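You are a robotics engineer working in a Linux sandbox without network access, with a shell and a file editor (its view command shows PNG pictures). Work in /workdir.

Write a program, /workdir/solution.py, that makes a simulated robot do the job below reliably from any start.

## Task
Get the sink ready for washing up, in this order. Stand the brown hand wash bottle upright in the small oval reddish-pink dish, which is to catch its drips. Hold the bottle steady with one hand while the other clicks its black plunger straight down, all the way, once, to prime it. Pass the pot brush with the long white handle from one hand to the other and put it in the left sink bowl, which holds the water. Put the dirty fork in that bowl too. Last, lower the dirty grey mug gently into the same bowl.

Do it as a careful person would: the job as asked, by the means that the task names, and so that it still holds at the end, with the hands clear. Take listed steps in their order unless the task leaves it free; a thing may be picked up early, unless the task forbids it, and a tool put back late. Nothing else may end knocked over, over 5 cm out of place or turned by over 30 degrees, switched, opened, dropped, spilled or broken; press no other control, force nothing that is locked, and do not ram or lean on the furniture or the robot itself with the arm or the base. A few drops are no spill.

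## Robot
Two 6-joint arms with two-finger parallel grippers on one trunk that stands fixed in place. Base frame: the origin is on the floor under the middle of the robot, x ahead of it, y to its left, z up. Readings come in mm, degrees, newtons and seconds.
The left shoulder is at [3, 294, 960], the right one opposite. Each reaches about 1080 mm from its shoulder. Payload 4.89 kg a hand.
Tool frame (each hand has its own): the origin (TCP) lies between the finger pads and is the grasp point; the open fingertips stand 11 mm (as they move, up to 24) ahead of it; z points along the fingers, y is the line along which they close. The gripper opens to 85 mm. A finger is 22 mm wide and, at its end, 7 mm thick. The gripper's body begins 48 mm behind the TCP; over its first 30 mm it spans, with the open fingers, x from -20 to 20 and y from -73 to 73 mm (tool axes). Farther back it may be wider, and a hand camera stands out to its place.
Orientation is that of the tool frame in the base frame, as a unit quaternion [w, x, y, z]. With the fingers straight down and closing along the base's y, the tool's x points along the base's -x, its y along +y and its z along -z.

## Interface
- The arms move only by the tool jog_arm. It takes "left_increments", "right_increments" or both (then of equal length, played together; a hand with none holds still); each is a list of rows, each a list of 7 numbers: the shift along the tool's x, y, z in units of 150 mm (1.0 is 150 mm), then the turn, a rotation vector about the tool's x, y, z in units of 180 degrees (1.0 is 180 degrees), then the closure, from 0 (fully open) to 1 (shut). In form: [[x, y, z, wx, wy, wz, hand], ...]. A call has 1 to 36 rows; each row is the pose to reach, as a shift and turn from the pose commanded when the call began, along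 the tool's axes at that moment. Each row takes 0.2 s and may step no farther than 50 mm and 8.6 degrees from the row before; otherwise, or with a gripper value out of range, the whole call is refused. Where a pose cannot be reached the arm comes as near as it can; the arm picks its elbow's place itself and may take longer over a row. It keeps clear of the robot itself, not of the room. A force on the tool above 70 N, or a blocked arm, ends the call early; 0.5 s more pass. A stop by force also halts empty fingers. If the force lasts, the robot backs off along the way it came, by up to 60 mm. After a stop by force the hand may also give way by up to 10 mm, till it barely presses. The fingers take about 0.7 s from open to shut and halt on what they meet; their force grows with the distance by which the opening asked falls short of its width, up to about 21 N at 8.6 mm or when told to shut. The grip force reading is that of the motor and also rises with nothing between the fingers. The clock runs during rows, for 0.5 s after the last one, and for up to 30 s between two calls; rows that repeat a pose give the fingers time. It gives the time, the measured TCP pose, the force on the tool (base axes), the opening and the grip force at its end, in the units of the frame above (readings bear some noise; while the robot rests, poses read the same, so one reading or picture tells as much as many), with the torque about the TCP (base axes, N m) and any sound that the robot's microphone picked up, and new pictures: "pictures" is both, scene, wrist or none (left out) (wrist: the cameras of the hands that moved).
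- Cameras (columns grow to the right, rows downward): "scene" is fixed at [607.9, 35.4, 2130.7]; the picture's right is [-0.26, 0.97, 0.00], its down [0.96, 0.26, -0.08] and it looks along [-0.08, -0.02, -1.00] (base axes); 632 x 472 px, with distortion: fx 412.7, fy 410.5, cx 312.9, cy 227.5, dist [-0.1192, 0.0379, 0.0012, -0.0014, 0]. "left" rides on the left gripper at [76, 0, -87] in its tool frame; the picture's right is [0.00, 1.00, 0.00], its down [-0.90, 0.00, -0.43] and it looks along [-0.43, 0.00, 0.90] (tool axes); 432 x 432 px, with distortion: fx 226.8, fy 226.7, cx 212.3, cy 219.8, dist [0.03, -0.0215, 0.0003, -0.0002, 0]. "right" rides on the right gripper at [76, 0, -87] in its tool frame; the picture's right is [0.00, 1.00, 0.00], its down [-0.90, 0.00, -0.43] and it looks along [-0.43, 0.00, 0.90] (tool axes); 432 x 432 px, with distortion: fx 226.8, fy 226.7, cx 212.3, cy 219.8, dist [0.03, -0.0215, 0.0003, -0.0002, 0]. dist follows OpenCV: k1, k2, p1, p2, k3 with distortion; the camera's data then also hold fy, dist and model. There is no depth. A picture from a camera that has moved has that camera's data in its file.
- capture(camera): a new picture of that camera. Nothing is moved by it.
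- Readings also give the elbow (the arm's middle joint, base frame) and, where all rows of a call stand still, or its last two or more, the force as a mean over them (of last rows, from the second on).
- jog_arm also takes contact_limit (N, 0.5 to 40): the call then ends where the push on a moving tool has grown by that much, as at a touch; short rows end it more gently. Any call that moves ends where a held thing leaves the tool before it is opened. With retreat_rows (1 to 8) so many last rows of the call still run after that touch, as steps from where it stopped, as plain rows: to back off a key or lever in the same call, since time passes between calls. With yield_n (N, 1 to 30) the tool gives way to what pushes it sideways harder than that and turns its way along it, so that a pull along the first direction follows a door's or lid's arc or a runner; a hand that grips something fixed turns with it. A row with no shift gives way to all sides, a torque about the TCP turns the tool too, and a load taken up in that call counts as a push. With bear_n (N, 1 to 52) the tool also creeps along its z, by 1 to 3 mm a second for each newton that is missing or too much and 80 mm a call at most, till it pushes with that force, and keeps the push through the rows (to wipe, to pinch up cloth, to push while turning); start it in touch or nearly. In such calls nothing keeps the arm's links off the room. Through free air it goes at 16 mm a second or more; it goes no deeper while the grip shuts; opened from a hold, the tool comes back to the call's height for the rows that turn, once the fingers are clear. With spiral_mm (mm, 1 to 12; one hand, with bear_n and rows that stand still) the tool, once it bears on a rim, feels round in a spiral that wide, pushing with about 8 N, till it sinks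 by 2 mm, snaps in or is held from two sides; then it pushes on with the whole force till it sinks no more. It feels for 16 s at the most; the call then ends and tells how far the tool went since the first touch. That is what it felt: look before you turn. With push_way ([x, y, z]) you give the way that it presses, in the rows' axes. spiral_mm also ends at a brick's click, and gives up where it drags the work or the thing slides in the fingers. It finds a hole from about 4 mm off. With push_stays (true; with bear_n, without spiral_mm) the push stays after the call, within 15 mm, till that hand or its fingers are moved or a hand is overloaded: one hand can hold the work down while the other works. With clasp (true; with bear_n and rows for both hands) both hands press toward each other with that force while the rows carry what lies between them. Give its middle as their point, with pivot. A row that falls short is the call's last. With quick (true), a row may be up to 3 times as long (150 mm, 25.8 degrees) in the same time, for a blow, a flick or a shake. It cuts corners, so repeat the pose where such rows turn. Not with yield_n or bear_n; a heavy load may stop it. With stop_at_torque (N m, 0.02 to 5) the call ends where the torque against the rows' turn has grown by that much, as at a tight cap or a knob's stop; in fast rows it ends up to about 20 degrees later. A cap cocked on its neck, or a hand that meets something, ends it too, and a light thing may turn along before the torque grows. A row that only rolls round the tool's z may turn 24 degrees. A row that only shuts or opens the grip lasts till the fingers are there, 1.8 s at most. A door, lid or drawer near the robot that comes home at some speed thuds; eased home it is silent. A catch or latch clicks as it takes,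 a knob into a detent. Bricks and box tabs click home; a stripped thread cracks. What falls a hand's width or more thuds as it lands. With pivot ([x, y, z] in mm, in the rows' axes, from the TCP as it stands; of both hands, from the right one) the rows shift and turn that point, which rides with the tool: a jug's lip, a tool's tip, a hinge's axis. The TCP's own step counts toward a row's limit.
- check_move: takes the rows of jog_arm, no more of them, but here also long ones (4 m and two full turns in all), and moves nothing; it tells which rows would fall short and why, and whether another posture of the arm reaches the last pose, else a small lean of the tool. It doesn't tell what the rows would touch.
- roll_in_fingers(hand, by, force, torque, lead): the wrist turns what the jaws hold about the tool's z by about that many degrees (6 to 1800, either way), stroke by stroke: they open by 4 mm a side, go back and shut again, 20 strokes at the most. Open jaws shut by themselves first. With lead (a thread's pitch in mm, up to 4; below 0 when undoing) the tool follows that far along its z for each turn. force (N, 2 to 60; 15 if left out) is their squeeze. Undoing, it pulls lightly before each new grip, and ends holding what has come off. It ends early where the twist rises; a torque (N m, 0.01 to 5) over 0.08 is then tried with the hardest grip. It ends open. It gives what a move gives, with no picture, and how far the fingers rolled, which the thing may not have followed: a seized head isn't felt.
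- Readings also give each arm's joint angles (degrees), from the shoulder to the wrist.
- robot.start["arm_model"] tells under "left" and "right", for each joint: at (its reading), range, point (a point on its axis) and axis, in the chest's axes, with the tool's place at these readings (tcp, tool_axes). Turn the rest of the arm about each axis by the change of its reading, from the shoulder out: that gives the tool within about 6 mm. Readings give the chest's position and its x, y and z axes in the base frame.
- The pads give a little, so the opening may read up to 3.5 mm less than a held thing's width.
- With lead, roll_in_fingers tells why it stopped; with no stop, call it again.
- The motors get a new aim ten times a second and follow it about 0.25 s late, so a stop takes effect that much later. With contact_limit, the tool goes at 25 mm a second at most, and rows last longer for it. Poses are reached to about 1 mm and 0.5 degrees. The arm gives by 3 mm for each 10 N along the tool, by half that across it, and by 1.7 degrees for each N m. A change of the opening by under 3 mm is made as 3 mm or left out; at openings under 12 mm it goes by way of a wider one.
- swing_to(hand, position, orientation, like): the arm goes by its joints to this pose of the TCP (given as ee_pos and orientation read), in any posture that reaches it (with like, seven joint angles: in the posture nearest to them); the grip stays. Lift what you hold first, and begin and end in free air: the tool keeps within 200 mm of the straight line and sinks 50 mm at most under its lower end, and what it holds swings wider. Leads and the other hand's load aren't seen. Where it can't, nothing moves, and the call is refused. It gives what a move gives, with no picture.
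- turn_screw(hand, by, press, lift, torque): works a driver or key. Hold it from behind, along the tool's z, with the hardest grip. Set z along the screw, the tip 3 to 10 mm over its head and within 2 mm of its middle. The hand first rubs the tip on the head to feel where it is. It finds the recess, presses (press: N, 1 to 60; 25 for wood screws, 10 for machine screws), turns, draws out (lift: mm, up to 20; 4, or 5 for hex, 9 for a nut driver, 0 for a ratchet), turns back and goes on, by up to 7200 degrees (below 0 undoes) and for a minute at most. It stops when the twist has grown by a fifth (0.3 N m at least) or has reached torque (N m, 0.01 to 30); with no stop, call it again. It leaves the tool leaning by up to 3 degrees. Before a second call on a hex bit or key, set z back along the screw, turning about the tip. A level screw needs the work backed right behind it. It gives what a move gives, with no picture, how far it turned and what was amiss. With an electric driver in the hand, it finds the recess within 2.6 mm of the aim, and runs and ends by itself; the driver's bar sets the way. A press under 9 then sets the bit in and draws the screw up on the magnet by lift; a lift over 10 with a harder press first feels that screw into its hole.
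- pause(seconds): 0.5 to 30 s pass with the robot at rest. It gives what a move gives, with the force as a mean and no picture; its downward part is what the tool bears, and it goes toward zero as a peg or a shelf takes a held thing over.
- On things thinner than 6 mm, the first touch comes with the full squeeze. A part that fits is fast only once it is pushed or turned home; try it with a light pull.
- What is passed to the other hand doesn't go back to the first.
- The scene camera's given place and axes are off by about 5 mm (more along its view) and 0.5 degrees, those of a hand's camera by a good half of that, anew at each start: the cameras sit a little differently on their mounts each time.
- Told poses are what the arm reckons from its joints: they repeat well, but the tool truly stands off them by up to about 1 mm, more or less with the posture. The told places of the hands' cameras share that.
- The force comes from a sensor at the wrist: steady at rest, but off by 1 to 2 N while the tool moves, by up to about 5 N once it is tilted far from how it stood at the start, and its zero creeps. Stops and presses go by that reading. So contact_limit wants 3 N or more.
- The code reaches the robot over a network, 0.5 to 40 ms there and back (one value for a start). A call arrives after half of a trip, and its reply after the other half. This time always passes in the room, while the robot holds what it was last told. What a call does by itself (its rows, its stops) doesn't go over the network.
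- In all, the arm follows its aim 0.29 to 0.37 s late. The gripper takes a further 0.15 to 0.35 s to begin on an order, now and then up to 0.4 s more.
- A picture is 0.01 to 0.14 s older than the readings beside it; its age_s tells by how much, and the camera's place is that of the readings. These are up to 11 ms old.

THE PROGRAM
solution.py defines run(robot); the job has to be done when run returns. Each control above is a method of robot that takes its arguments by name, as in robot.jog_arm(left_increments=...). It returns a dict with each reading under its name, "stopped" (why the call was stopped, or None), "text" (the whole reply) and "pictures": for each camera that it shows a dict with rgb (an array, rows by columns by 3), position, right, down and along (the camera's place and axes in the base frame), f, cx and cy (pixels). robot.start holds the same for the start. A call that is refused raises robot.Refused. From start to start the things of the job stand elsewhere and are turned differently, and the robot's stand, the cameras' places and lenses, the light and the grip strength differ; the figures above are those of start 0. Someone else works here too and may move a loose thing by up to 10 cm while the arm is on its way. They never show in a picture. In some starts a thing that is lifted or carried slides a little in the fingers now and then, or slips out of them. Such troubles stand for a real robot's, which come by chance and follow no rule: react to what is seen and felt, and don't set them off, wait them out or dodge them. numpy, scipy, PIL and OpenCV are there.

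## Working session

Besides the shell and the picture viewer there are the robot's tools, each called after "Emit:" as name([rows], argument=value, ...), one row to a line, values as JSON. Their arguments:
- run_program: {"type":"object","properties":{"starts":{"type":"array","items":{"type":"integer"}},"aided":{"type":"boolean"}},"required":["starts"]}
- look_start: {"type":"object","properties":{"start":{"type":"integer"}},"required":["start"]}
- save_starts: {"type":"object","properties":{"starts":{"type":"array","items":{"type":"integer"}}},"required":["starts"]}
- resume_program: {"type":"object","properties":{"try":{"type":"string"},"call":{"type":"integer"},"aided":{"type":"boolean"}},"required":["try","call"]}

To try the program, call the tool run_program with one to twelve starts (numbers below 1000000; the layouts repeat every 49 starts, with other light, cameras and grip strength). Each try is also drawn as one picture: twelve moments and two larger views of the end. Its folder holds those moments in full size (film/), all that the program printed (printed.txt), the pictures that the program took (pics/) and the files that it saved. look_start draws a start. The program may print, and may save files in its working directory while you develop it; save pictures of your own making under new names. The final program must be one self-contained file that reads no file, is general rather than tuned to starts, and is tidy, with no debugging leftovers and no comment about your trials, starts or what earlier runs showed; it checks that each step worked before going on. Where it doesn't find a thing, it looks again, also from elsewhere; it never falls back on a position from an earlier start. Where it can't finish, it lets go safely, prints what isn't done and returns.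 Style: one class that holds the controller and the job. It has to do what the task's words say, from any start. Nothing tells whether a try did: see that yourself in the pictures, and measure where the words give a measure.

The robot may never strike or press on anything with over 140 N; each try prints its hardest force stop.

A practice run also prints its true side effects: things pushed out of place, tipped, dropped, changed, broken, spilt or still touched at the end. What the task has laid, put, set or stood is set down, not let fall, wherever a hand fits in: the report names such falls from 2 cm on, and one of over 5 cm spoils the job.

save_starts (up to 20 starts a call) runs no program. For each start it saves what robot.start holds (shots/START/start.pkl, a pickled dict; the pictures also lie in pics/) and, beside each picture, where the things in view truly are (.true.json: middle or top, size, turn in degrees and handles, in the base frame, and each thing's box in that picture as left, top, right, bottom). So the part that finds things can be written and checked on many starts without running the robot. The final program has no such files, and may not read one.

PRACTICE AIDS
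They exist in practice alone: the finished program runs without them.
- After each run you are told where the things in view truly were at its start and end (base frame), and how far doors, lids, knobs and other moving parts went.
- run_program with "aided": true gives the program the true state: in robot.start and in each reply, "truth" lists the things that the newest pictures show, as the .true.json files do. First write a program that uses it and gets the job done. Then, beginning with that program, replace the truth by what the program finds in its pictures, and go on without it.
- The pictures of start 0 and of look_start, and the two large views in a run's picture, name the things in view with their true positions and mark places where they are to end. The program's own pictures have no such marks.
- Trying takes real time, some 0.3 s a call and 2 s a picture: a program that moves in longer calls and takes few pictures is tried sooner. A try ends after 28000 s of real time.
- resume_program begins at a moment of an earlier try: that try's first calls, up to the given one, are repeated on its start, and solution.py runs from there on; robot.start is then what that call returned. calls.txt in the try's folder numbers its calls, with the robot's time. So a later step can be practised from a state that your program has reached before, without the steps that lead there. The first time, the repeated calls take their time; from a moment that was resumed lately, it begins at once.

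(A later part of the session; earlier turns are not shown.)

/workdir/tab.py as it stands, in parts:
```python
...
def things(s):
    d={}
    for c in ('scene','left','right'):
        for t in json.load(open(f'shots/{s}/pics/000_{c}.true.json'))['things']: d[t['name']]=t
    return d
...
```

```bash
cd /workdir && ls -la . src runs && cat src/1_head.py
```

```text
.:
total 108
drwxr-xr-x  8 agent agent 4096 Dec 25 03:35 .
drwxr-xr-x 22 root  root  4096 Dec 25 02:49 ..
-rw-r--r--  1 agent agent 2409 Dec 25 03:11 base0.py
-rw-r--r--  1 agent agent 1187 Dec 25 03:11 e1.py
-rw-r--r--  1 agent agent 1902 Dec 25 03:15 e2.py
-rw-r--r--  1 agent agent 1642 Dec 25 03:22 e3.py
-rw-r--r--  1 agent agent 2191 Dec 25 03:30 e4.py
-rw-r--r--  1 agent agent 1743 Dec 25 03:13 geo.py
-rw-r--r--  1 agent agent 1796 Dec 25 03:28 kin.py
-rw-r--r--  1 agent agent  786 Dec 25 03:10 mont.py
drwxr-xr-x  2 agent agent 4096 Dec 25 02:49 pics
drwxr-xr-x  7 agent agent 4096 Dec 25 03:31 runs
drwxr-xr-x 62 agent agent 4096 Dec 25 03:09 shots
-rw-r--r--  1 agent agent 4600 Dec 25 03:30 solution.py
drwxr-xr-x  2 agent agent 4096 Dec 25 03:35 src
drwxr-xr-x  3 agent agent 4096 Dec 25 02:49 start0
-rw-r--r--  1 agent agent 1870 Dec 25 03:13 t1.py
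-rw-r--r--  1 agent agent  616 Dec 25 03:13 t2.py
-rw-r--r--  1 agent agent 1591 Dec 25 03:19 t3.py
-rw-r--r--  1 agent agent 1743 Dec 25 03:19 t4.py
-rw-r--r--  1 agent agent  615 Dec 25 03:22 t5.py
-rw-r--r--  1 agent agent  526 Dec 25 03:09 tab.py
-rw-r--r--  1 agent agent  555 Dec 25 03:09 tab2.py
-rw-r--r--  1 agent agent  914 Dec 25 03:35 tk.py
drwxr-xr-x  2 agent agent 4096 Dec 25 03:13 v

runs:
total 28
drwxr-xr-x 7 agent agent 4096 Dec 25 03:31 .
drwxr-xr-x 8 agent agent 4096 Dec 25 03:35 ..
drwxr-xr-x 4 agent agent 4096 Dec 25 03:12 004_start0
drwxr-xr-x 4 agent agent 4096 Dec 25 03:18 005_start0
drwxr-xr-x 4 agent agent 4096 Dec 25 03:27 006_start0
drwxr-xr-x 4 agent agent 4096 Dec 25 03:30 007_start0
drwxr-xr-x 3 agent agent 4096 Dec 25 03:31 008_start0

src:
total 24
drwxr-xr-x 2 agent agent  4096 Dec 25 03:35 .
drwxr-xr-x 8 agent agent  4096 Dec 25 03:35 ..
-rw-r--r-- 1 agent agent 13486 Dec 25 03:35 1_head.py
"""Get the sink ready for washing up.

The hand wash bottle is stood in the dish and primed, the pot brush is passed
from hand to hand into the left bowl, and the fork and the mug follow it.

Lengths are in mm and angles in degrees; a pose is a 4 x 4 matrix in the base
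frame. The sink frame lies on the floor under the middle of the left bowl, with
x toward the wall and y to the left. It is found anew in the first pictures.
"""
import cv2
import numpy as np
from scipy.spatial.transform import Rotation

HANDS = ("left", "right")
OTHER = {"left": "right", "right": "left"}
SIDE = {"left": 1.0, "right": -1.0}
OPEN = 85.0


# ---------------------------------------------------------------- geometry

def shift(x, y, z):
    """Translations; the arguments may be arrays."""
    offset = np.stack(np.broadcast_arrays(x, y, z), -1)
    pose = np.zeros(offset.shape[:-1] + (4, 4)) + np.eye(4)
    pose[..., :3, 3] = offset
    return pose


def turn(axis, degrees):
    """Rotations about "x", "y" or "z"; the angle may be an array."""
    angle = np.radians(degrees)
    i, j = {"x": (1, 2), "y": (2, 0), "z": (0, 1)}[axis]
    pose = np.zeros(np.shape(angle) + (4, 4)) + np.eye(4)
    pose[..., i, i] = pose[..., j, j] = np.cos(angle)
    pose[..., j, i] = np.sin(angle)
    pose[..., i, j] = -np.sin(angle)
    return pose


def pointing(heading, dip, roll=0.0):
    """Tool orientations: fingers toward `heading`, `dip` under the level."""
    return turn("z", heading) @ turn("y", np.add(dip, 90.0)) @ turn("z", roll)


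def apply(pose, points):
    """Points (..., n, 3) carried by poses (..., 4, 4)."""
    return points @ np.swapaxes(pose[..., :3, :3], -1, -2) + pose[..., None, :3, 3]


def place_of(pose):
    return pose[..., :3, 3]


def heading_of(pose):
    return np.degrees(np.arctan2(pose[..., 1, 0], pose[..., 0, 0]))


def tilt_of(pose):
    return np.degrees(np.arccos(np.clip(pose[..., 2, 2], -1, 1)))


def length(vectors):
    return np.sqrt(np.sum(np.square(vectors), -1))


def wrap(angle, period=360.0):
    return (angle + period / 2) % period - period / 2


def apart(a, b):
    """Distance and angle between poses."""
    trace = np.sum(a[..., :3, :3] * b[..., :3, :3], (-1, -2))
    return length(place_of(a) - place_of(b)), np.degrees(np.arccos(np.clip((trace - 1) / 2, -1, 1)))


def blend(a, b, shares):
    """Poses on the straight way from a to b."""
    shares = np.asarray(shares, float)[:, None]
    twist = Rotation.from_matrix(a[:3, :3].T @ b[:3, :3]).as_rotvec()
    poses = shift(*(place_of(a) + shares * (place_of(b) - place_of(a))).T)
    poses[:, :3, :3] = a[:3, :3] @ Rotation.from_rotvec(shares * twist).as_matrix()
    return poses


def grid(*values):
    """All combinations of the values, as flat arrays."""
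    return [v.ravel().astype(float) for v in np.meshgrid(*values, indexing="ij")]


def beads(start, end, radius, count):
    """Spheres (x, y, z, radius) strung along a line."""
    return np.c_[np.linspace(start, end, count), np.full(count, radius)]


def ring(rx, ry, z, count):
    angle = np.arange(count) * 2 * np.pi / count
    return np.c_[rx * np.cos(angle), ry * np.sin(angle), np.full(count, float(z))]


def box_distance(points, boxes):
    """Signed distance to the nearest of the boxes (x0, x1, y0, y1, z0, z1)."""
    nearest = np.full(points.shape[:-1], np.inf, np.float32)
    x, y, z = np.moveaxis(points, -1, 0)
    for x0, x1, y0, y1, z0, z1 in boxes:
        dx, dy, dz = np.maximum(x0 - x, x - x1), np.maximum(y0 - y, y - y1), np.maximum(z0 - z, z - z1)
        outside = np.sqrt(np.maximum(dx, 0) ** 2 + np.maximum(dy, 0) ** 2 + np.maximum(dz, 0) ** 2)
        nearest = np.minimum(nearest, outside + np.minimum(np.maximum(np.maximum(dx, dy), dz), 0))
    return nearest


def sphere_distance(points, spheres):
    """Distance from points (..., n, 3) to the nearest of the spheres (..., m, 4)."""
    centres = spheres[..., :3]
    square = (np.sum(points ** 2, -1)[..., None] + np.sum(centres ** 2, -1)[..., None, :]
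              - 2 * points @ np.swapaxes(centres, -1, -2))
    return np.min(np.sqrt(np.maximum(square, 0)) - spheres[..., None, :, 3], -1)


def carried(pose, spheres):
    """Spheres (n, 4) carried by poses (..., 4, 4)."""
    centres = apply(pose, spheres[:, :3])
    return np.concatenate([centres, np.broadcast_to(spheres[:, 3:], centres.shape[:-1] + (1,))], -1)


# --------------------------------------------------------------- the robot

ARM_ROOT = np.array([60.0, 420.0, 960.0])  # of the left arm; the right one is its mirror image
UPPER_ARM, FOREARM, WRIST_LINK, TOOL_LENGTH = 425.0, 392.0, 100.0, 242.0
SHOULDER_OUT, ELBOW_OUT, WRIST_OUT = 138.0, 7.0, 134.0
JOINT_LOW = np.array([-150.0, -75.0, 8.0, -60.0, 16.0, -170.0])
JOINT_HIGH = np.array([150.0, 100.0, 158.0, 266.0, 164.0, 170.0])
JOINT_LEVER = np.array([9.0, 9.0, 7.0, 3.5, 3.5, 1.2])  # mm that a degree of each joint is worth
STAND = [(-220, 170, -540, 540, 0, 800), (-130, -55, -40, 40, 700, 1500), (-150, 50, -130, 130, 1430, 1640)]
CAMERA_MOUNT = shift(76.0, 0.0, -87.0) @ turn("y", -25.5) @ turn("z", 90.0)


def arm_frames(hand, joints):
    """Tool poses and spheres round the links for joint angles (..., 6)."""
    q = np.radians(joints)[..., None]
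    mirror = np.array([1.0, SIDE[hand], 1.0])
    east, north, up = np.eye(3)
    ahead = np.cos(q[..., 0, :]) * east - np.sin(q[..., 0, :]) * north
    aside = np.sin(q[..., 0, :]) * east + np.cos(q[..., 0, :]) * north

    def leaning(angle):
        return np.sin(angle) * ahead + np.cos(angle) * up

    upper, fore = leaning(q[..., 1, :]), leaning(q[..., 1, :] + q[..., 2, :])
    pitch = q[..., 1, :] + q[..., 2, :] - q[..., 3, :]
    link = leaning(pitch + np.pi / 2)
    z = leaning(pitch + np.pi) * np.sin(q[..., 4, :]) - aside * np.cos(q[..., 4, :])
    x = np.cross(z, link) * np.sin(q[..., 5, :]) - link * np.cos(q[..., 5, :])
    shoulder = ARM_ROOT - SHOULDER_OUT * aside
    elbow = ARM_ROOT - ELBOW_OUT * aside + UPPER_ARM * upper
    wrist1 = elbow + FOREARM * fore
    wrist2 = wrist1 - (WRIST_OUT - ELBOW_OUT) * aside
    wrist3 = wrist2 + WRIST_LINK * link
    balls = [(shoulder + d * aside, 61) for d in (-18, 50, 130)]
    balls += [(shoulder + d * upper, 56) for d in (70, 140, 210, 280, 350)]
    balls += [(elbow - d * aside, 66) for d in (0, 70, 140)]
    balls += [(elbow + d * fore, 48) for d in (75, 135, 195, 255, 315)]
    balls += [(wrist1 - d * aside, 60) for d in (-3, 42, 85)]
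    balls += [(wrist2 + d * link, 56) for d in (-6, 50)]
    balls += [(wrist3 - 8 * z, 52), (wrist3 + 42 * z, 46), (wrist3 + 82 * z, 43)]
    centres = np.stack([centre for centre, _ in balls], -2) * mirror
    radii = np.broadcast_to(np.array([[r] for _, r in balls], float), centres.shape[:-1] + (1,))
    tool = shift(*np.moveaxis((wrist3 + TOOL_LENGTH * z) * mirror, -1, 0))
    tool[..., :3, :3] = np.stack([x * mirror, np.cross(z * mirror, x * mirror), z * mirror], -1)
    return tool, np.concatenate([centres, radii], -1)


def arm_joints(hand, tool):
    """Joint angles, elbow up and wrist unflipped, for tool poses; NaN where out of reach."""
    mirror = np.array([1.0, SIDE[hand], 1.0])
    x, z = tool[..., :3, 0] * mirror, tool[..., :3, 2] * mirror
    wrist = place_of(tool) * mirror - TOOL_LENGTH * z - ARM_ROOT
    with np.errstate(invalid="ignore"):
        swing = np.arctan2(wrist[..., 1], wrist[..., 0]) + np.arcsin(WRIST_OUT / length(wrist[..., :2]))
        ahead = np.stack([np.cos(swing), np.sin(swing), 0 * swing], -1)
        bend = np.arccos(np.clip(z[..., 0] * ahead[..., 1] - z[..., 1] * ahead[..., 0], -1, 1))
        pitch = np.arctan2(np.sum(z * ahead, -1), z[..., 2])
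        link = np.sin(pitch)[..., None] * [0.0, 0.0, 1.0] - np.cos(pitch)[..., None] * ahead
        out = np.sum((wrist - WRIST_LINK * link) * ahead, -1)
        high = wrist[..., 2] - WRIST_LINK * link[..., 2]
        elbow = np.arccos((out ** 2 + high ** 2 - UPPER_ARM ** 2 - FOREARM ** 2) / (2 * UPPER_ARM * FOREARM))
    lean = np.arctan2(out, high) - np.arctan2(FOREARM * np.sin(elbow), UPPER_ARM + FOREARM * np.cos(elbow))
    roll = np.arctan2(np.sum(x * np.cross(z, link), -1), -np.sum(x * link, -1))
    joints = np.degrees(np.stack([-swing, lean, elbow, lean + elbow + np.pi - pitch, bend, roll], -1))
    joints[..., 3] = wrap(joints[..., 3] - 103) + 103
    return joints


def posture_slack(joints):
    """Degrees to the nearest joint limit or singular posture; below 0 if beyond one."""
    lean, fore = np.radians(joints[..., 1]), np.radians(joints[..., 1] + joints[..., 2])
    reach = (UPPER_ARM * np.sin(lean) + FOREARM * np.sin(fore)
             + WRIST_LINK * np.cos(fore - np.radians(joints[..., 3])))
    slack = np.minimum(np.min(np.minimum(joints - JOINT_LOW, JOINT_HIGH - joints), -1), (reach - 90) / 4)
    return np.nan_to_num(slack, nan=-99.0)


def fingertip(opening):
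    """How far the fingertips stand ahead of the TCP."""
    return np.sqrt(57.0 ** 2 - (opening / 2 - 5.2) ** 2) - 32.6


def gripper_spheres(opening):
    """Spheres round the gripper and its camera, in the tool frame; the eight at the fingertips come first."""
    half, tip = opening / 2, fingertip(opening)
    knuckle = np.interp(opening, [0, 42, 85], [56, 61, 68]), np.interp(opening, [0, 42, 85], [-68, -77, -91])
    quarter = np.vstack([[(7, half + 4, tip - 4, 4.5), (5, half + 7, tip - 14, 7.5), (5, half + 7, tip - 27, 7.5),
                          (8, half + 10, tip - 46, 11)],
                         beads((6, half + 24, tip - 54), (6, knuckle[0] - 2, knuckle[1]), 11, 4)])
    fingers = (quarter[:, None] * [(1, 1, 1, 1), (1, -1, 1, 1), (-1, 1, 1, 1), (-1, -1, 1, 1)]).reshape(-1, 4)
    body = [(0, 16, -70, 23), (0, -16, -70, 23), (0, 28, -90, 23), (0, -28, -90, 23), (0, 0, -122, 41),
            (82, 0, -101, 23), (55, 0, -114, 14), (-44, 0, -96, 18), (-44, 0, -116, 18)]
    return np.vstack([fingers, body])


# ------------------------------------------------ the kitchen (sink frame)

COUNTER, DECK, BOWL_FLOOR, COUNTER_EDGE, WALL = 910.0, 913.0, 750.0, -328.0, 315.0
BOWLS = {"left": (-12.0, 0.0, 190.0, 190.0), "right": (-12.0, -390.0, 190.0, 177.0)}  # middle, half size
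DRAINS = {"left": (5.0, 22.0), "right": (-24.0, -401.0)}
FURNITURE = [
    (WALL, 900, -3000, 3000, 0, 2600),
    (-152, 290, 250, 595, 900, 1046), (55, 290, 252, 605, 900, 1110),  # dish rack
    (72, 304, 222, 578, 1120, 1138), (80, 296, 234, 566, 1100, 1120),  # baking pan
    (268, WALL, -325, -48, 900, 1182),                                 # cutting board
    (225, WALL, -620, -330, 900, 1085), (110, WALL, -900, -610, 900, 1180),  # sponges and brushes
    (-330, -10, -1150, -765, 900, 1235),                               # jug and cups
]
FITTINGS = np.vstack([
    beads((240, -187, 930), (240, -187, 1020), 30, 4), beads((240, -187, 1050), (238, -190, 1350), 20, 11),
    beads((230, -230, 990), (218, -256, 1078), 20, 4), beads((215, -203, 1153), (29, -329, 1154), 18, 9),
    beads((226, -200, 1385), (185, -236, 1445), 22, 3), beads((160, -258, 1463), (118, -293, 1463), 22, 3),
    beads((92, -315, 1445), (52, -349, 1385), 22, 3), beads((42, -358, 1350), (40, -358, 1052), 23, 12),  # tap
    beads((272, 61, 935), (272, 61, 1025), 28, 4), beads((257, 92, 935), (257, 92, 1025), 28, 4),
    [(264, 76, 1050, 24), (263, 75, 1075, 16), (243, 65, 1080, 10)],  # the other soap bottle
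])


def bowl_inset(points, bowl):
    """How far points lie inside the walls of a bowl, seen from above."""
    x, y, half_x, half_y = BOWLS[bowl]
    dx, dy = np.abs(points[..., 0] - x) - half_x + 65, np.abs(points[..., 1] - y) - half_y + 65
    return 65 - np.hypot(np.maximum(dx, 0), np.maximum(dy, 0)) - np.minimum(np.maximum(dx, dy), 0)


def kitchen_distance(points):
    """Signed distance to the counter, the sink and what stands round it."""
    x, y, z = np.moveaxis(points, -1, 0)
    top = np.where((x > -247) & (y > -610) & (y < 237), DECK, COUNTER)
    inset = np.maximum(bowl_inset(points, "left"), bowl_inset(points, "right")) - 0.04 * np.maximum(DECK - z, 0)
    free, above, deep = np.maximum(inset, COUNTER_EDGE - x), z - top, z - BOWL_FLOOR
    gap = np.hypot(np.maximum(free, 0), np.maximum(above, 0)) + np.minimum(np.maximum(free, above), 0)
    fillet = 28 - np.hypot(np.maximum(28 - inset, 0), np.maximum(28 - deep, 0))
    in_bowl = (inset > 0) & (above < 0)
    gap = np.where(in_bowl, np.minimum(gap, np.where(inset < 28, np.where(deep < 28, fillet, gap), deep)), gap)
    return np.minimum(np.minimum(gap, box_distance(points, FURNITURE)), sphere_distance(points, FITTINGS))


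# --------------------------------------------------------------- the things
# Upright things have their origin under their middle. The bottle's nozzle points along -y,
# the mug's handle, the fork's prongs and the brush's head along x.

COLLAR, PUMP_TOP, PUMP_STROKE, DISH_FLOOR, MUG_HEIGHT, MUG_WALL = 172.0, 218.0, 12.0, 4.0, 95.0, 37.0
BULK = {
    "bottle": np.vstack([beads((0, 0, 28), (0, 0, 128), 31, 5), beads((0, 0, 165), (0, 0, 207), 15, 3),
                         [(0, -26, 210, 10)]]),
    "dish": np.c_[np.vstack([ring(44, 30, 10, 10), [(0, 0, 8)]]), np.full(11, 12.0)],
    "brush": np.vstack([beads((-100, 0, 0), (50, 0, 0), 11, 9), [(80, 0, 0, 30)]]),
    "fork": np.vstack([beads((-90, 0, 8), (20, 0, 8), 8, 8), beads((42, 0, 13), (88, 0, 13), 13, 3)]),
    "mug": np.vstack([np.c_[ring(24, 24, z, 6), np.full(6, 18.0)] for z in (17, 47, 79)]
                     + [beads((56, 0, 35), (56, 0, 72), 15, 2)]),
}
```

```bash
cd /workdir && cat geo.py tab.py mont.py t3.py base0.py tk.py; ls shots/0 shots/0/pics; cat shots/0/pics/*scene*.true.json | head -150
```

```text
import json,cv2,numpy as np,pickle
class Cam:
    def __init__(s,d,rgb=None):
        s.p=np.array(d['position'],float); s.R=np.array([d['right'],d['down'],d['along']],float)
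        u,_,vt=np.linalg.svd(s.R); s.R=u@vt
        s.K=np.array([[d['f'],0,d['cx']],[0,d.get('fy',d['f']),d['cy']],[0,0,1.]]); s.d=np.array(d.get('dist',np.zeros(5)),float)
        s.rgb=rgb if rgb is not None else d.get('rgb')
    def proj(s,P):
        P=np.asarray(P,float); c=(P-s.p)@s.R.T; z=np.where(c[...,2]>1,c[...,2],np.nan)
        x,y=c[...,0]/z,c[...,1]/z; r=x*x+y*y; k1,k2,p1,p2,k3=s.d
        r=np.where(r<2.6,r,np.nan)
        f=1+r*(k1+r*(k2+r*k3))
        return np.stack([s.K[0,0]*(x*f+2*p1*x*y+p2*(r+2*x*x))+s.K[0,2],s.K[1,1]*(y*f+p1*(r+2*y*y)+2*p2*x*y)+s.K[1,2]],-1)
    def ray(s,uv):
        uv=np.asarray(uv,float); n=cv2.undistortPoints(uv.reshape(-1,1,2),s.K,s.d).reshape(-1,2)
        d=np.c_[n,np.ones(len(n))]@s.R; d/=np.linalg.norm(d,axis=1,keepdims=True); return d.reshape(uv.shape[:-1]+(3,))
    def plane(s,uv,v,ax=2):
        d=s.ray(uv); return s.p+d*((v-s.p[ax])/d[...,ax])[...,None]
    def ortho(s,o,ex,ey,w,h):
        g=np.array(o,float)+np.arange(w)[None,:,None]*np.array(ex,float)+np.arange(h)[:,None,None]*np.array(ey,float)
        uv=np.nan_to_num(s.proj(g),nan=-9).astype(np.float32)
        return cv2.remap(s.rgb,uv[...,0],uv[...,1],cv2.INTER_CUBIC)
def load(f):
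    f=f[:-4] if f.endswith('.png') else f
    return Cam(json.load(open(f+'.json')),cv2.imread(f+'.png')[...,::-1].copy())
def tri(obs):
    A=np.zeros((3,3));b=np.zeros(3)
    for c,uv in obs:
        d=c.ray(uv);M=np.eye(3)-np.outer(d,d);A+=M;b+=M@c.p
    P=np.linalg.solve(A,b)
    return P,[round(float(np.linalg.norm(c.proj(P)-uv)),1) for c,uv in obs]
import json,glob,pickle,sys,numpy as np
def things(s):
    d={}
    for c in ('scene','left','right'):
        for t in json.load(open(f'shots/{s}/pics/000_{c}.true.json'))['things']: d[t['name']]=t
    return d
if __name__=='__main__':
  for n in ['hand wash bottle','black hand wash pump','trinket dish','pot brush','left sink bowl','dirty fork','dirty mug']:
    print(n)
    for s in range(40):
        t=things(s).get(n)
        print(s,{k:v for k,v in t.items() if k not in('name','box','moves','axis')} if t else None)
import sys,cv2,numpy as np
def mont(files,out,cols=3,scale=1.0,labels=None):
    ims=[cv2.imread(f) if isinstance(f,str) else f for f in files]
    ims=[cv2.resize(i,None,fx=scale,fy=scale,interpolation=cv2.INTER_AREA if scale<1 else cv2.INTER_CUBIC) for i in ims]
    h=max(i.shape[0] for i in ims); w=max(i.shape[1] for i in ims)
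    rows=(len(ims)+cols-1)//cols
    M=np.zeros((rows*h,cols*w,3),np.uint8)
    for k,i in enumerate(ims):
        y,x=k//cols*h,k%cols*w
        M[y:y+i.shape[0],x:x+i.shape[1]]=i
        l=labels[k] if labels else (files[k][-28:] if isinstance(files[k],str) else str(k))
        cv2.putText(M,str(l),(x+4,y+14),0,0.45,(0,255,255),1)
    cv2.imwrite(out,M)
if __name__=='__main__':
    mont(sys.argv[4:],sys.argv[1],int(sys.argv[2]),float(sys.argv[3]))
from geo import *
from mont import mont
P='runs/005_start0/pics/'
def grid(C,o,ex,ey,a0,a1,b0,b1,sc,st,gain=1.):
    o=np.array(o,float);ex=np.array(ex,float);ey=np.array(ey,float)
    im=C.ortho(o+a0*ex+b1*ey,ex/sc,-ey/sc,int((a1-a0)*sc),int((b1-b0)*sc))[...,::-1].copy()
    im=(255*(im/255.)**gain).astype(np.uint8)
    for a in range(int(np.ceil(a0/st))*st,a1+1,st):
        cv2.putText(im,str(a),(int((a-a0)*sc)-10,im.shape[0]-4),0,.38,(0,255,255),1)
        for b in range(int(np.ceil(b0/st))*st,b1+1,st): cv2.circle(im,(int((a-a0)*sc),int((b1-b)*sc)),1,(0,0,255),-1)
    for b in range(int(np.ceil(b0/st))*st,b1+1,st): cv2.putText(im,str(b),(2,int((b1-b)*sc)+4),0,.38,(0,255,255),1)
    return im
if __name__=='__main__':
    ims=[grid(load(P+n+'_right'),[480,170,1300],[-1,0,0],[0,0,-1],-110,110,-250,40,2,20,.6) for n in ('004','006','009','012')]
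    ims+=[grid(load(P+'062_right'),[883,87,0],[.574,-.819,0],[0,0,1],-60,60,900,1150,3.2,10,.6)[::1],grid(load(P+'064_right'),[883,87,0],[.17,-.985,0],[0,0,1],-60,60,900,1150,3.2,10,.6)]
    a=np.hstack(ims[:4]); b=np.hstack(ims[4:])
    c=np.vstack([grid(load(P+'038_right'),[368,-297,918],[.1045,-.9945,0],[.9945,.1045,0],-115,115,-25,25,4,10,.8),
       grid(load(P+'050_right'),[639,-572,762],[.96,.204,.19],[-.208,.978,0],-125,125,-40,40,3.68,10,.8),grid(load(P+'052_right'),[639,-572,762],[.96,.204,.19],[-.208,.978,0],-125,125,-40,40,3.68,10,.8)])
    M=np.zeros((1400,1760,3),np.uint8); M[:a.shape[0],:a.shape[1]]=a; M[590:590+b.shape[0],:b.shape[1]]=b; M[590:590+c.shape[0],800:800+c.shape[1]]=c
    cv2.imwrite('v/a.png',M)
import numpy as np, pickle, os, sys, time
from scipy.spatial.transform import Rotation as Rot
def quat(q): return Rot.from_quat([q[1],q[2],q[3],q[0]]).as_matrix()
def unit(v):
    v=np.asarray(v,float); return v/np.linalg.norm(v)
def frame(z,x):
    z=unit(z); x=np.asarray(x,float); x=unit(x-z*(x@z)); return np.column_stack([x,np.cross(z,x),z])
DOWN=frame([0,0,-1],[-1,0,0])
def rx(a): return Rot.from_euler('x',a,degrees=True).as_matrix()
def ry(a): return Rot.from_euler('y',a,degrees=True).as_matrix()
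def rz(a): return Rot.from_euler('z',a,degrees=True).as_matrix()
class B:
    def __init__(s,robot):
        s.r=robot; s.last=robot.start; s.grip={'left':0.,'right':0.}
        s.cmd={h:s.pose(h) for h in s.grip}; s.n=0
        for h in s.grip:
            if s.last[h+'_grip_force']>3: s.grip[h]=1.
    def pose(s,h): return np.array(s.last[h+'_ee_pos'],float),quat(s.last[h+'_orientation'])
    def show(s,h,tag=''):
        l=s.last; p,R=s.pose(h); cp,cR=s.cmd[h]
        print(tag,h,'t',l['t'],'p',p,'err',(p-cp).round(1),round(np.degrees(Rot.from_matrix(cR.T@R).magnitude()),2),'F',l[h+'_contact_force'],'M',l[h+'_moment'],'w',l[h+'_width'],l[h+'_grip_force'],'q',l[h+'_joint angles'],l['stopped'])
    def go(s,h,p=None,R=None,grip=None,step=40,turn=7,hold=0,**kw):
        p0,R0=s.cmd[h]
        p=p0 if p is None else np.array(p,float); R=R0 if R is None else R
        if grip is not None: s.grip[h]=grip
        rv=Rot.from_matrix(R0.T@R).as_rotvec()
        n=int(max(1,np.ceil(np.linalg.norm(p-p0)/step),np.ceil(np.degrees(np.linalg.norm(rv))/turn)))
        path=[(p0+(p-p0)*k/n,R0@Rot.from_rotvec(rv*k/n).as_matrix()) for k in range(1,n+1)]+[(p,R)]*hold
        for i in range(0,len(path),36):
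            a,A=s.cmd[h]; part=path[i:i+36]
            rows=[list(map(float,np.r_[A.T@(q-a)/150,Rot.from_matrix(A.T@Q).as_rotvec()/np.pi,s.grip[h]])) for q,Q in part]
            s.last=s.r.jog_arm(**{h+'_increments':rows},**kw)
            s.cmd[h]=part[-1]
            if s.last['stopped'] or np.linalg.norm(s.pose(h)[0]-part[-1][0])>8:
                s.show(h,'STOP'); print(s.last['text'][:400]); s.cmd[h]=s.pose(h); return False
        return True
    def cap(s,c):
        r=s.r.capture(camera=c); return r['pictures'][c]
    def truth(s):
        return {t['name']:t for t in s.last['truth']['things']} if isinstance(s.last['truth'],dict) else {t['name']:t for t in s.last['truth']}
exec(open('src/1_head.py').read())
import pickle,time
from base0 import quat,DOWN,ry,rz
st=pickle.load(open('shots/2/start.pkl','rb'))
for h in HANDS:
    q=np.delete(st[h+'_joint angles'],2); T,S=arm_frames(h,q); print(T[:3,3]-st[h+'_ee_pos'],np.abs(T[:3,:3]-quat(st[h+'_orientation'])).max(),arm_joints(h,T)-q)
    p=st['pictures'][h]; C=T@CAMERA_MOUNT; print(C[:3,3]-p['position'],np.abs(C[:3,:3]-np.array([p['right'],p['down'],p['along']]).T).max())
    Q=np.random.uniform(JOINT_LOW,JOINT_HIGH,(1000,6)); Q=Q[posture_slack(Q)>0]; print(np.abs(arm_joints(h,arm_frames(h,Q)[0])-Q).max())
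print(np.abs(pointing(30,40)[:3,:3]-rz(30)@ry(-50)@DOWN).max())
P=np.random.uniform([-400,-700,700],[300,700,1300],(100,70,3)); t=time.time(); kitchen_distance(P); print(time.time()-t)
print(kitchen_distance(np.array([[0,0,760.],[-60,-555,790],[-60,-540,755],[-290,0,915],[-340,0,900],[0,-200,920],[0,0,1000],[0,0,740]])))
shots/0:
pics
start.pkl

shots/0/pics:
000_left.json
000_left.png
000_left.true.json
000_right.json
000_right.png
000_right.true.json
000_scene.json
000_scene.png
000_scene.true.json
{"time_s": 0.0, "things": [{"name": "hand wash bottle", "centre": [883.0, 87.0, 1007.0], "size": [49.0, 41.0, 187.0], "yaw": 45.0, "tilt": 0, "foot_top_z": [913.0, 1100.0], "box": [299, 349, 318, 377]}, {"name": "trinket dish", "centre": [349.0, 94.0, 919.0], "size": [110.0, 80.0, 18.0], "yaw": -107.0, "tilt": 0, "foot_top_z": [910.0, 928.0], "box": [343, 167, 378, 198]}, {"name": "black hand wash pump", "centre": [885.0, 85.0, 1122.0], "handles": [[883.0, 87.0, 1131.0]], "moves": "slides", "axis": [0.0, 0.0, -1.0], "now": -0.0, "shut_open": [0.0, 12.0], "box": [297, 372, 313, 385]}, {"name": "pot brush", "centre": [639.0, -572.0, 770.0], "size": [219.0, 65.0, 44.0], "yaw": 12.0, "tilt": 11, "foot_top_z": [740.0, 800.0], "box": [135, 190, 150, 254]}, {"name": "left sink bowl", "top": [638.0, -95.0, 751.0], "size": [260.0, 300.0], "yaw": -90.0}, {"name": "dirty fork", "centre": [368.0, -297.0, 921.0], "size": [195.0, 25.0, 22.0], "yaw": -84.0, "tilt": 0, "foot_top_z": [910.0, 932.0], "handles": [[365.0, -270.0, 917.0]], "box": [199, 145, 264, 162]}, {"name": "dirty mug", "centre": [369.0, 418.0, 957.0], "size": [116.0, 78.0, 95.0], "yaw": 45.0, "tilt": 0, "foot_top_z": [910.0, 1005.0], "handles": [[407.0, 456.0, 965.0]], "box": [447, 195, 485, 235]}]}
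```

View /workdir/start0/pics/000_scene.png

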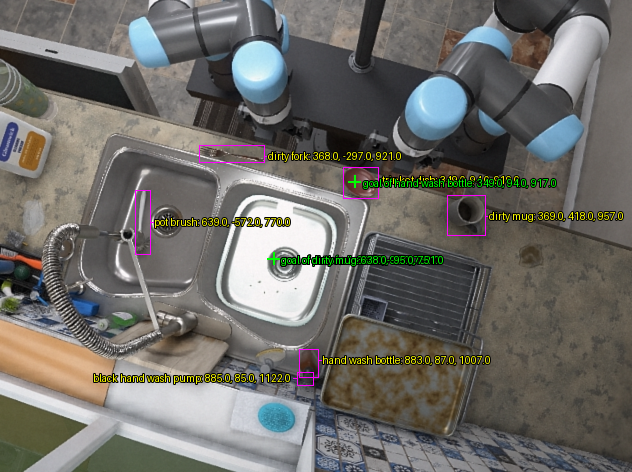

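```bash
cd /workdir && python3 mont.py v/a.png 4 0.75 $(for s in 0 1 2 3 4 5 6 7 8 9 10 11; do echo shots/$s/pics/000_scene.png; done); P=runs/005_start0/pics; python3 mont.py v/b.png 4 1 $P/025_left.png $P/027_left.png $P/032_left.png $P/034_left.png $P/038_right.png $P/040_right.png $P/045_right.png $P/050_right.png $P/057_left.png $P/060_right.png $P/062_right.png $P/064_right.png; ls runs/005_start0/pics runs/004_start0/pics; python3 - <<'E'
from tab import *
for s in range(49):
    t=things(s)
    b=t.get('left sink bowl')
    if not b: print(s,'no bowl'); continue
    o=np.array(b['top'][:2])
    def f(n):
        x=t.get(n)
        return 'None' if not x else '(%4d,%4d,%4d)'%(x['centre'][0]-o[0],x['centre'][1]-o[1],x['yaw'])
    print(s,o,'bot',f('hand wash bottle'),'dish',f('trinket dish'),'fork',f('dirty fork'),'mug',f('dirty mug'),'brush',f('pot brush'))
E
```

```text
runs/004_start0/pics:
000_left.json
000_left.png
000_right.json
000_right.png
000_scene.json
000_scene.png
001_left.json
001_left.png
004_right.json
004_right.png
007_right.json
007_right.png
009_right.json
009_right.png
011_right.json
011_right.png
014_right.json
014_right.png
016_right.json
016_right.png
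018_right.json
018_right.png
021_right.json
021_right.png
023_right.json
023_right.png
025_right.json
025_right.png
028_right.json
028_right.png
030_right.json
030_right.png
033_left.json
033_left.png
035_left.json
035_left.png
037_left.json
037_left.png
040_left.json
040_left.png
042_left.json
042_left.png
045_left.json
045_left.png
047_left.json
047_left.png

runs/005_start0/pics:
000_left.json
000_left.png
000_right.json
000_right.png
000_scene.json
000_scene.png
004_right.json
004_right.png
006_right.json
006_right.png
009_right.json
009_right.png
010_left.json
010_left.png
012_right.json
012_right.png
013_left.json
013_left.png
015_right.json
015_right.png
016_left.json
016_left.png
019_right.json
019_right.png
021_right.json
021_right.png
025_left.json
025_left.png
027_left.json
027_left.png
032_left.json
032_left.png
034_left.json
034_left.png
038_right.json
038_right.png
040_right.json
040_right.png
043_right.json
043_right.png
045_right.json
045_right.png
048_right.json
048_right.png
050_right.json
050_right.png
052_right.json
052_right.png
057_right.json
057_right.png
060_right.json
060_right.png
062_right.json
062_right.png
064_right.json
064_right.png
0 [638. -95.] bot ( 245, 182,  45) dish (-289, 189,-107) fork (-270,-202, -84) mug (-269, 513,  45) brush (   1,-477,  12)
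1 [738. 205.] bot ( 284, 177, 124) dish (-260, 291, 108) fork (-266,-414, -91) mug (-212, 750,  27) brush (   1,-477,  12)
2 [ 588. -145.] bot ( 243, 195, 129) dish (-295, 297,  88) fork (-302,-219, -76) mug (-259, 657,  80) brush (   1,-477,  12)
3 [ 638. -145.] bot ( 255, 182, -49) dish (-237, 464,  18) fork (-288,-255, -90) mug (-207, 717,  92) brush (   1,-477,  12)
4 [638. -95.] bot ( 227, 193, -71) dish (-263, 518,-124) fork (-284,-285, -87) mug (-276, 683, 172) brush (   1,-477,  12)
5 [588. -45.] bot ( 243, 186,  86) dish (-242, 423, -31) fork (-271,-464,  94) mug (-225, 568,  88) brush (   1,-477,  12)
6 [588. -95.] bot ( 231, 193, -61) dish (-285, 374,  80) fork (-311, -46,  93) mug (-262, 662,-135) brush (   1,-477,  12)
7 [688. -45.] bot ( 264, 181,-134) dish (-263, 303,-114) fork (-287,-122, -84) mug (-130, 721,  63) brush (   1,-477,  12)
8 [ 688. -245.] bot ( 284, 180, 126) dish (-256, 353, -49) fork (-272,-337,-102) mug (-202, 744, 168) brush (   1,-477,  12)
9 [ 588. -145.] bot ( 283, 182,  44) dish (-260, 353,  -2) fork (-300,-338,  74) mug (-271, 647,  30) brush (   1,-477,  12)
10 [ 738. -595.] bot ( 280, 197,  11) dish (-219, 400, -88) fork (-260,-196, -91) mug (-259, 664,  59) brush (   1,-477,  12)
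11 [588. -45.] bot ( 268, 195,-102) dish (-285, 369, -94) fork (-311,-384,  98) mug (-122, 707,  60) brush (   1,-477,  12)
12 [ 588. -245.] bot ( 259, 189,-108) dish (-269, 305,-161) fork (-281, -62, -70) mug (-236, 761, 173) brush (   1,-477,  12)
13 [638. -95.] bot ( 243, 187, 163) dish (-255, 297,  76) fork (-278,-338,-109) mug (-279, 526,-112) brush (   1,-477,  12)
14 [688. -95.] bot ( 232, 204,  94) dish (-254, 469,-110) fork (-284,-350,  84) mug (-249, 730,  66) brush (   1,-477,  12)
15 [588. -95.] bot ( 257, 186, -92) dish (-256, 405, -98) fork (-260,-288,  91) mug (-136, 724, -64) brush (   1,-477,  12)
16 [ 588. -145.] bot ( 285, 199, -53) dish (-289, 387,   7) fork (-302,-361,-105) mug (-279, 525, -54) brush (   1,-477,  12)
17 [ 688. -145.] bot ( 248, 180, 135) dish (-292, 178,-107) fork (-279,-117,  87) mug (-261, 481,  32) brush (   1,-477,  12)
18 [ 688. -145.] bot ( 217, 201, 107) dish (-264, 372,  28) fork (-290,-137, -78) mug (-223, 613, -77) brush (   1,-477,  12)
19 [638. -45.] bot ( 267, 179, 110) dish (-249, 456, -47) fork (-300, -79, -84) mug (-106, 656,  -2) brush (   1,-477,  12)
20 [588. -95.] bot ( 257, 194,-156) dish (-241, 405, -55) fork (-281,-319, -75) mug (-261, 588,-150) brush (   1,-477,  12)
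21 [588. -45.] bot ( 270, 178, 174) dish (-277, 410,-176) fork (-304,-160, -78) mug (-264, 685, 146) brush (   1,-477,  12)
22 [638. -95.] bot ( 263, 178, 161) dish (-264, 288, -58) fork (-293,-391,-112) mug (-273, 692,  10) brush (   1,-477,  12)
23 [ 588. -145.] bot ( 273, 162, -99) dish (-248, 363,  96) fork (-287,-329,  84) mug (-271, 669, 138) brush (   1,-477,  12)
24 [638. -95.] bot ( 273, 164, -23) dish (-241, 394,  31) fork (-288,-255, -90) mug (-249, 570,-162) brush (   1,-477,  12)
25 [688. -45.] bot ( 266, 204,  14) dish (-261, 365,-112) fork (-273,-184, -85) mug (-251, 570,-100) brush (   1,-477,  12)
26 [688. -95.] bot ( 257, 191,   5) dish (-251, 368,  39) fork (-294,-398, 106) mug (-210, 748,  28) brush (   1,-477,  12)
27 [ 688. -145.] bot ( 266, 174,  48) dish (-244, 350,  20) fork (-296,-346, -68) mug (-275, 536,  84) brush (   1,-477,  12)
28 [638. -45.] bot ( 279, 163, 167) dish (-249, 543, 156) fork (-299,-419,-101) mug (-277, 734, 145) brush (   1,-477,  12)
29 [688. -95.] bot ( 234, 182, -75) dish (-294, 269,  81) fork (-287,-125,  93) mug (-262, 464,-125) brush (   1,-477,  12)
30 [638. -95.] bot ( 238, 203,   8) dish (-256, 400,-130) fork (-306,-359, 104) mug (-185, 690,-160) brush (   1,-477,  12)
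31 [ 638. -145.] bot ( 262, 163, -66) dish (-291, 365, -86) fork (-314,-238, -84) mug (-266, 726,-172) brush (   1,-477,  12)
32 [ 588. -145.] bot ( 277, 187,  -9) dish (-233, 326,  63) fork (-291,-181, -77) mug (-280, 574,-122) brush (   1,-477,  12)
33 [ 638. -145.] bot ( 233, 187, -33) dish (-246, 349,  63) fork (-282,-284,-109) mug (-257, 631, 141) brush (   1,-477,  12)
34 [638. -45.] bot ( 253, 182,  13) dish (-246, 311, -33) fork (-276,-185,-102) mug (-178, 740,  99) brush (   1,-477,  12)
35 [638. -45.] bot ( 270, 184,-168) dish (-289, 260, -78) fork (-288,-255, -90) mug (-223, 518, -97) brush (   1,-477,  12)
36 [ 638. -295.] bot ( 280, 175, -54) dish (-243, 300, 134) fork (-272,-151,  93) mug ( -87, 691,   2) brush (   1,-477,  12)
37 [688. -45.] bot ( 244, 181, -68) dish (-268, 390,-154) fork (-265, -71, -85) mug (-256, 557,  27) brush (   1,-477,  12)
38 [ 688. -145.] bot ( 270, 171, 163) dish (-286, 322, -73) fork (-288,-255, -90) mug (-290, 683,  90) brush (   1,-477,  12)
39 [688. -95.] bot ( 223, 197,  98) dish (-283, 322, 174) fork (-287,-275, -68) mug (-232, 472, -63) brush (   1,-477,  12)
40 [688. -95.] bot ( 253, 183, -63) dish (-280, 384, 159) fork (-298,-236,  76) mug (-193, 718,  75) brush (   1,-477,  12)
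41 [ 638. -145.] bot ( 272, 198, -57) dish (-259, 467,-177) fork (-270,-395, -83) mug (-269, 605,-127) brush (   1,-477,  12)
42 [688. -45.] bot ( 271, 196,  43) dish (-268, 402, 105) fork (-300,-250, -86) mug (-196, 729, 178) brush (   1,-477,  12)
43 [ 638. -145.] bot ( 218, 196, -97) dish (-273, 382, 129) fork (-314,-187,  83) mug (-278, 584, 147) brush (   1,-477,  12)
44 [688. -95.] bot ( 231, 196, 109) dish (-265, 283,   1) fork (-280,-183,  96) mug (-111, 683, -81) brush (   1,-477,  12)
45 [688. -95.] bot ( 272, 186, -85) dish (-278, 316, -65) fork (-310,-267, -81) mug (-196, 745,  88) brush (   1,-477,  12)
46 [ 638. -145.] bot ( 268,  -9, -94) dish (-275, 309,   8) fork (-312,-319, -94) mug (-276, 671, 141) brush (   1,-477,  12)
47 [688. -95.] bot ( 247, 195,-124) dish (-298, 410, -91) fork (-280,-335, -90) mug (-253, 703, -61) brush (   1,-477,  12)
48 [ 638. -145.] bot ( 269, 186, -94) dish (-273, 484,-156) fork (-303,-395,  85) mug (-273, 728,  11) brush (   1,-477,  12)[ WARN:0@0.063] global loadsave.cpp:275 findDecoder imread_('runs/005_start0/pics/057_left.png'): can't open/read file: check file path/integrity
Traceback (most recent call last):
  File "/workdir/mont.py", line 15, in <module>
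    mont(sys.argv[4:],sys.argv[1],int(sys.argv[2]),float(sys.argv[3]))
    ~~~~^^^^^^^^^^^^^^^^^^^^^^^^^^^^^^^^^^^^^^^^^^^^^^^^^^^^^^^^^^^^^^
  File "/workdir/mont.py", line 4, in mont
    ims=[cv2.resize(i,None,fx=scale,fy=scale,interpolation=cv2.INTER_AREA if scale<1 else cv2.INTER_CUBIC) for i in ims]
         ~~~~~~~~~~^^^^^^^^^^^^^^^^^^^^^^^^^^^^^^^^^^^^^^^^^^^^^^^^^^^^^^^^^^^^^^^^^^^^^^^^^^^^^^^^^^^^^^^
cv2.error: OpenCV(4.12.0) /io/opencv/modules/imgproc/src/resize.cpp:4208: error: (-215:Assertion failed) !ssize.empty() in function 'resize'
```

```bash
cd /workdir && P=runs/005_start0/pics; python3 mont.py v/b.png 4 1 $P/025_left.png $P/027_left.png $P/032_left.png $P/034_left.png $P/038_right.png $P/040_right.png $P/045_right.png $P/050_right.png $P/057_right.png $P/060_right.png $P/062_right.png $P/064_right.png
```

```text
(no output)
```

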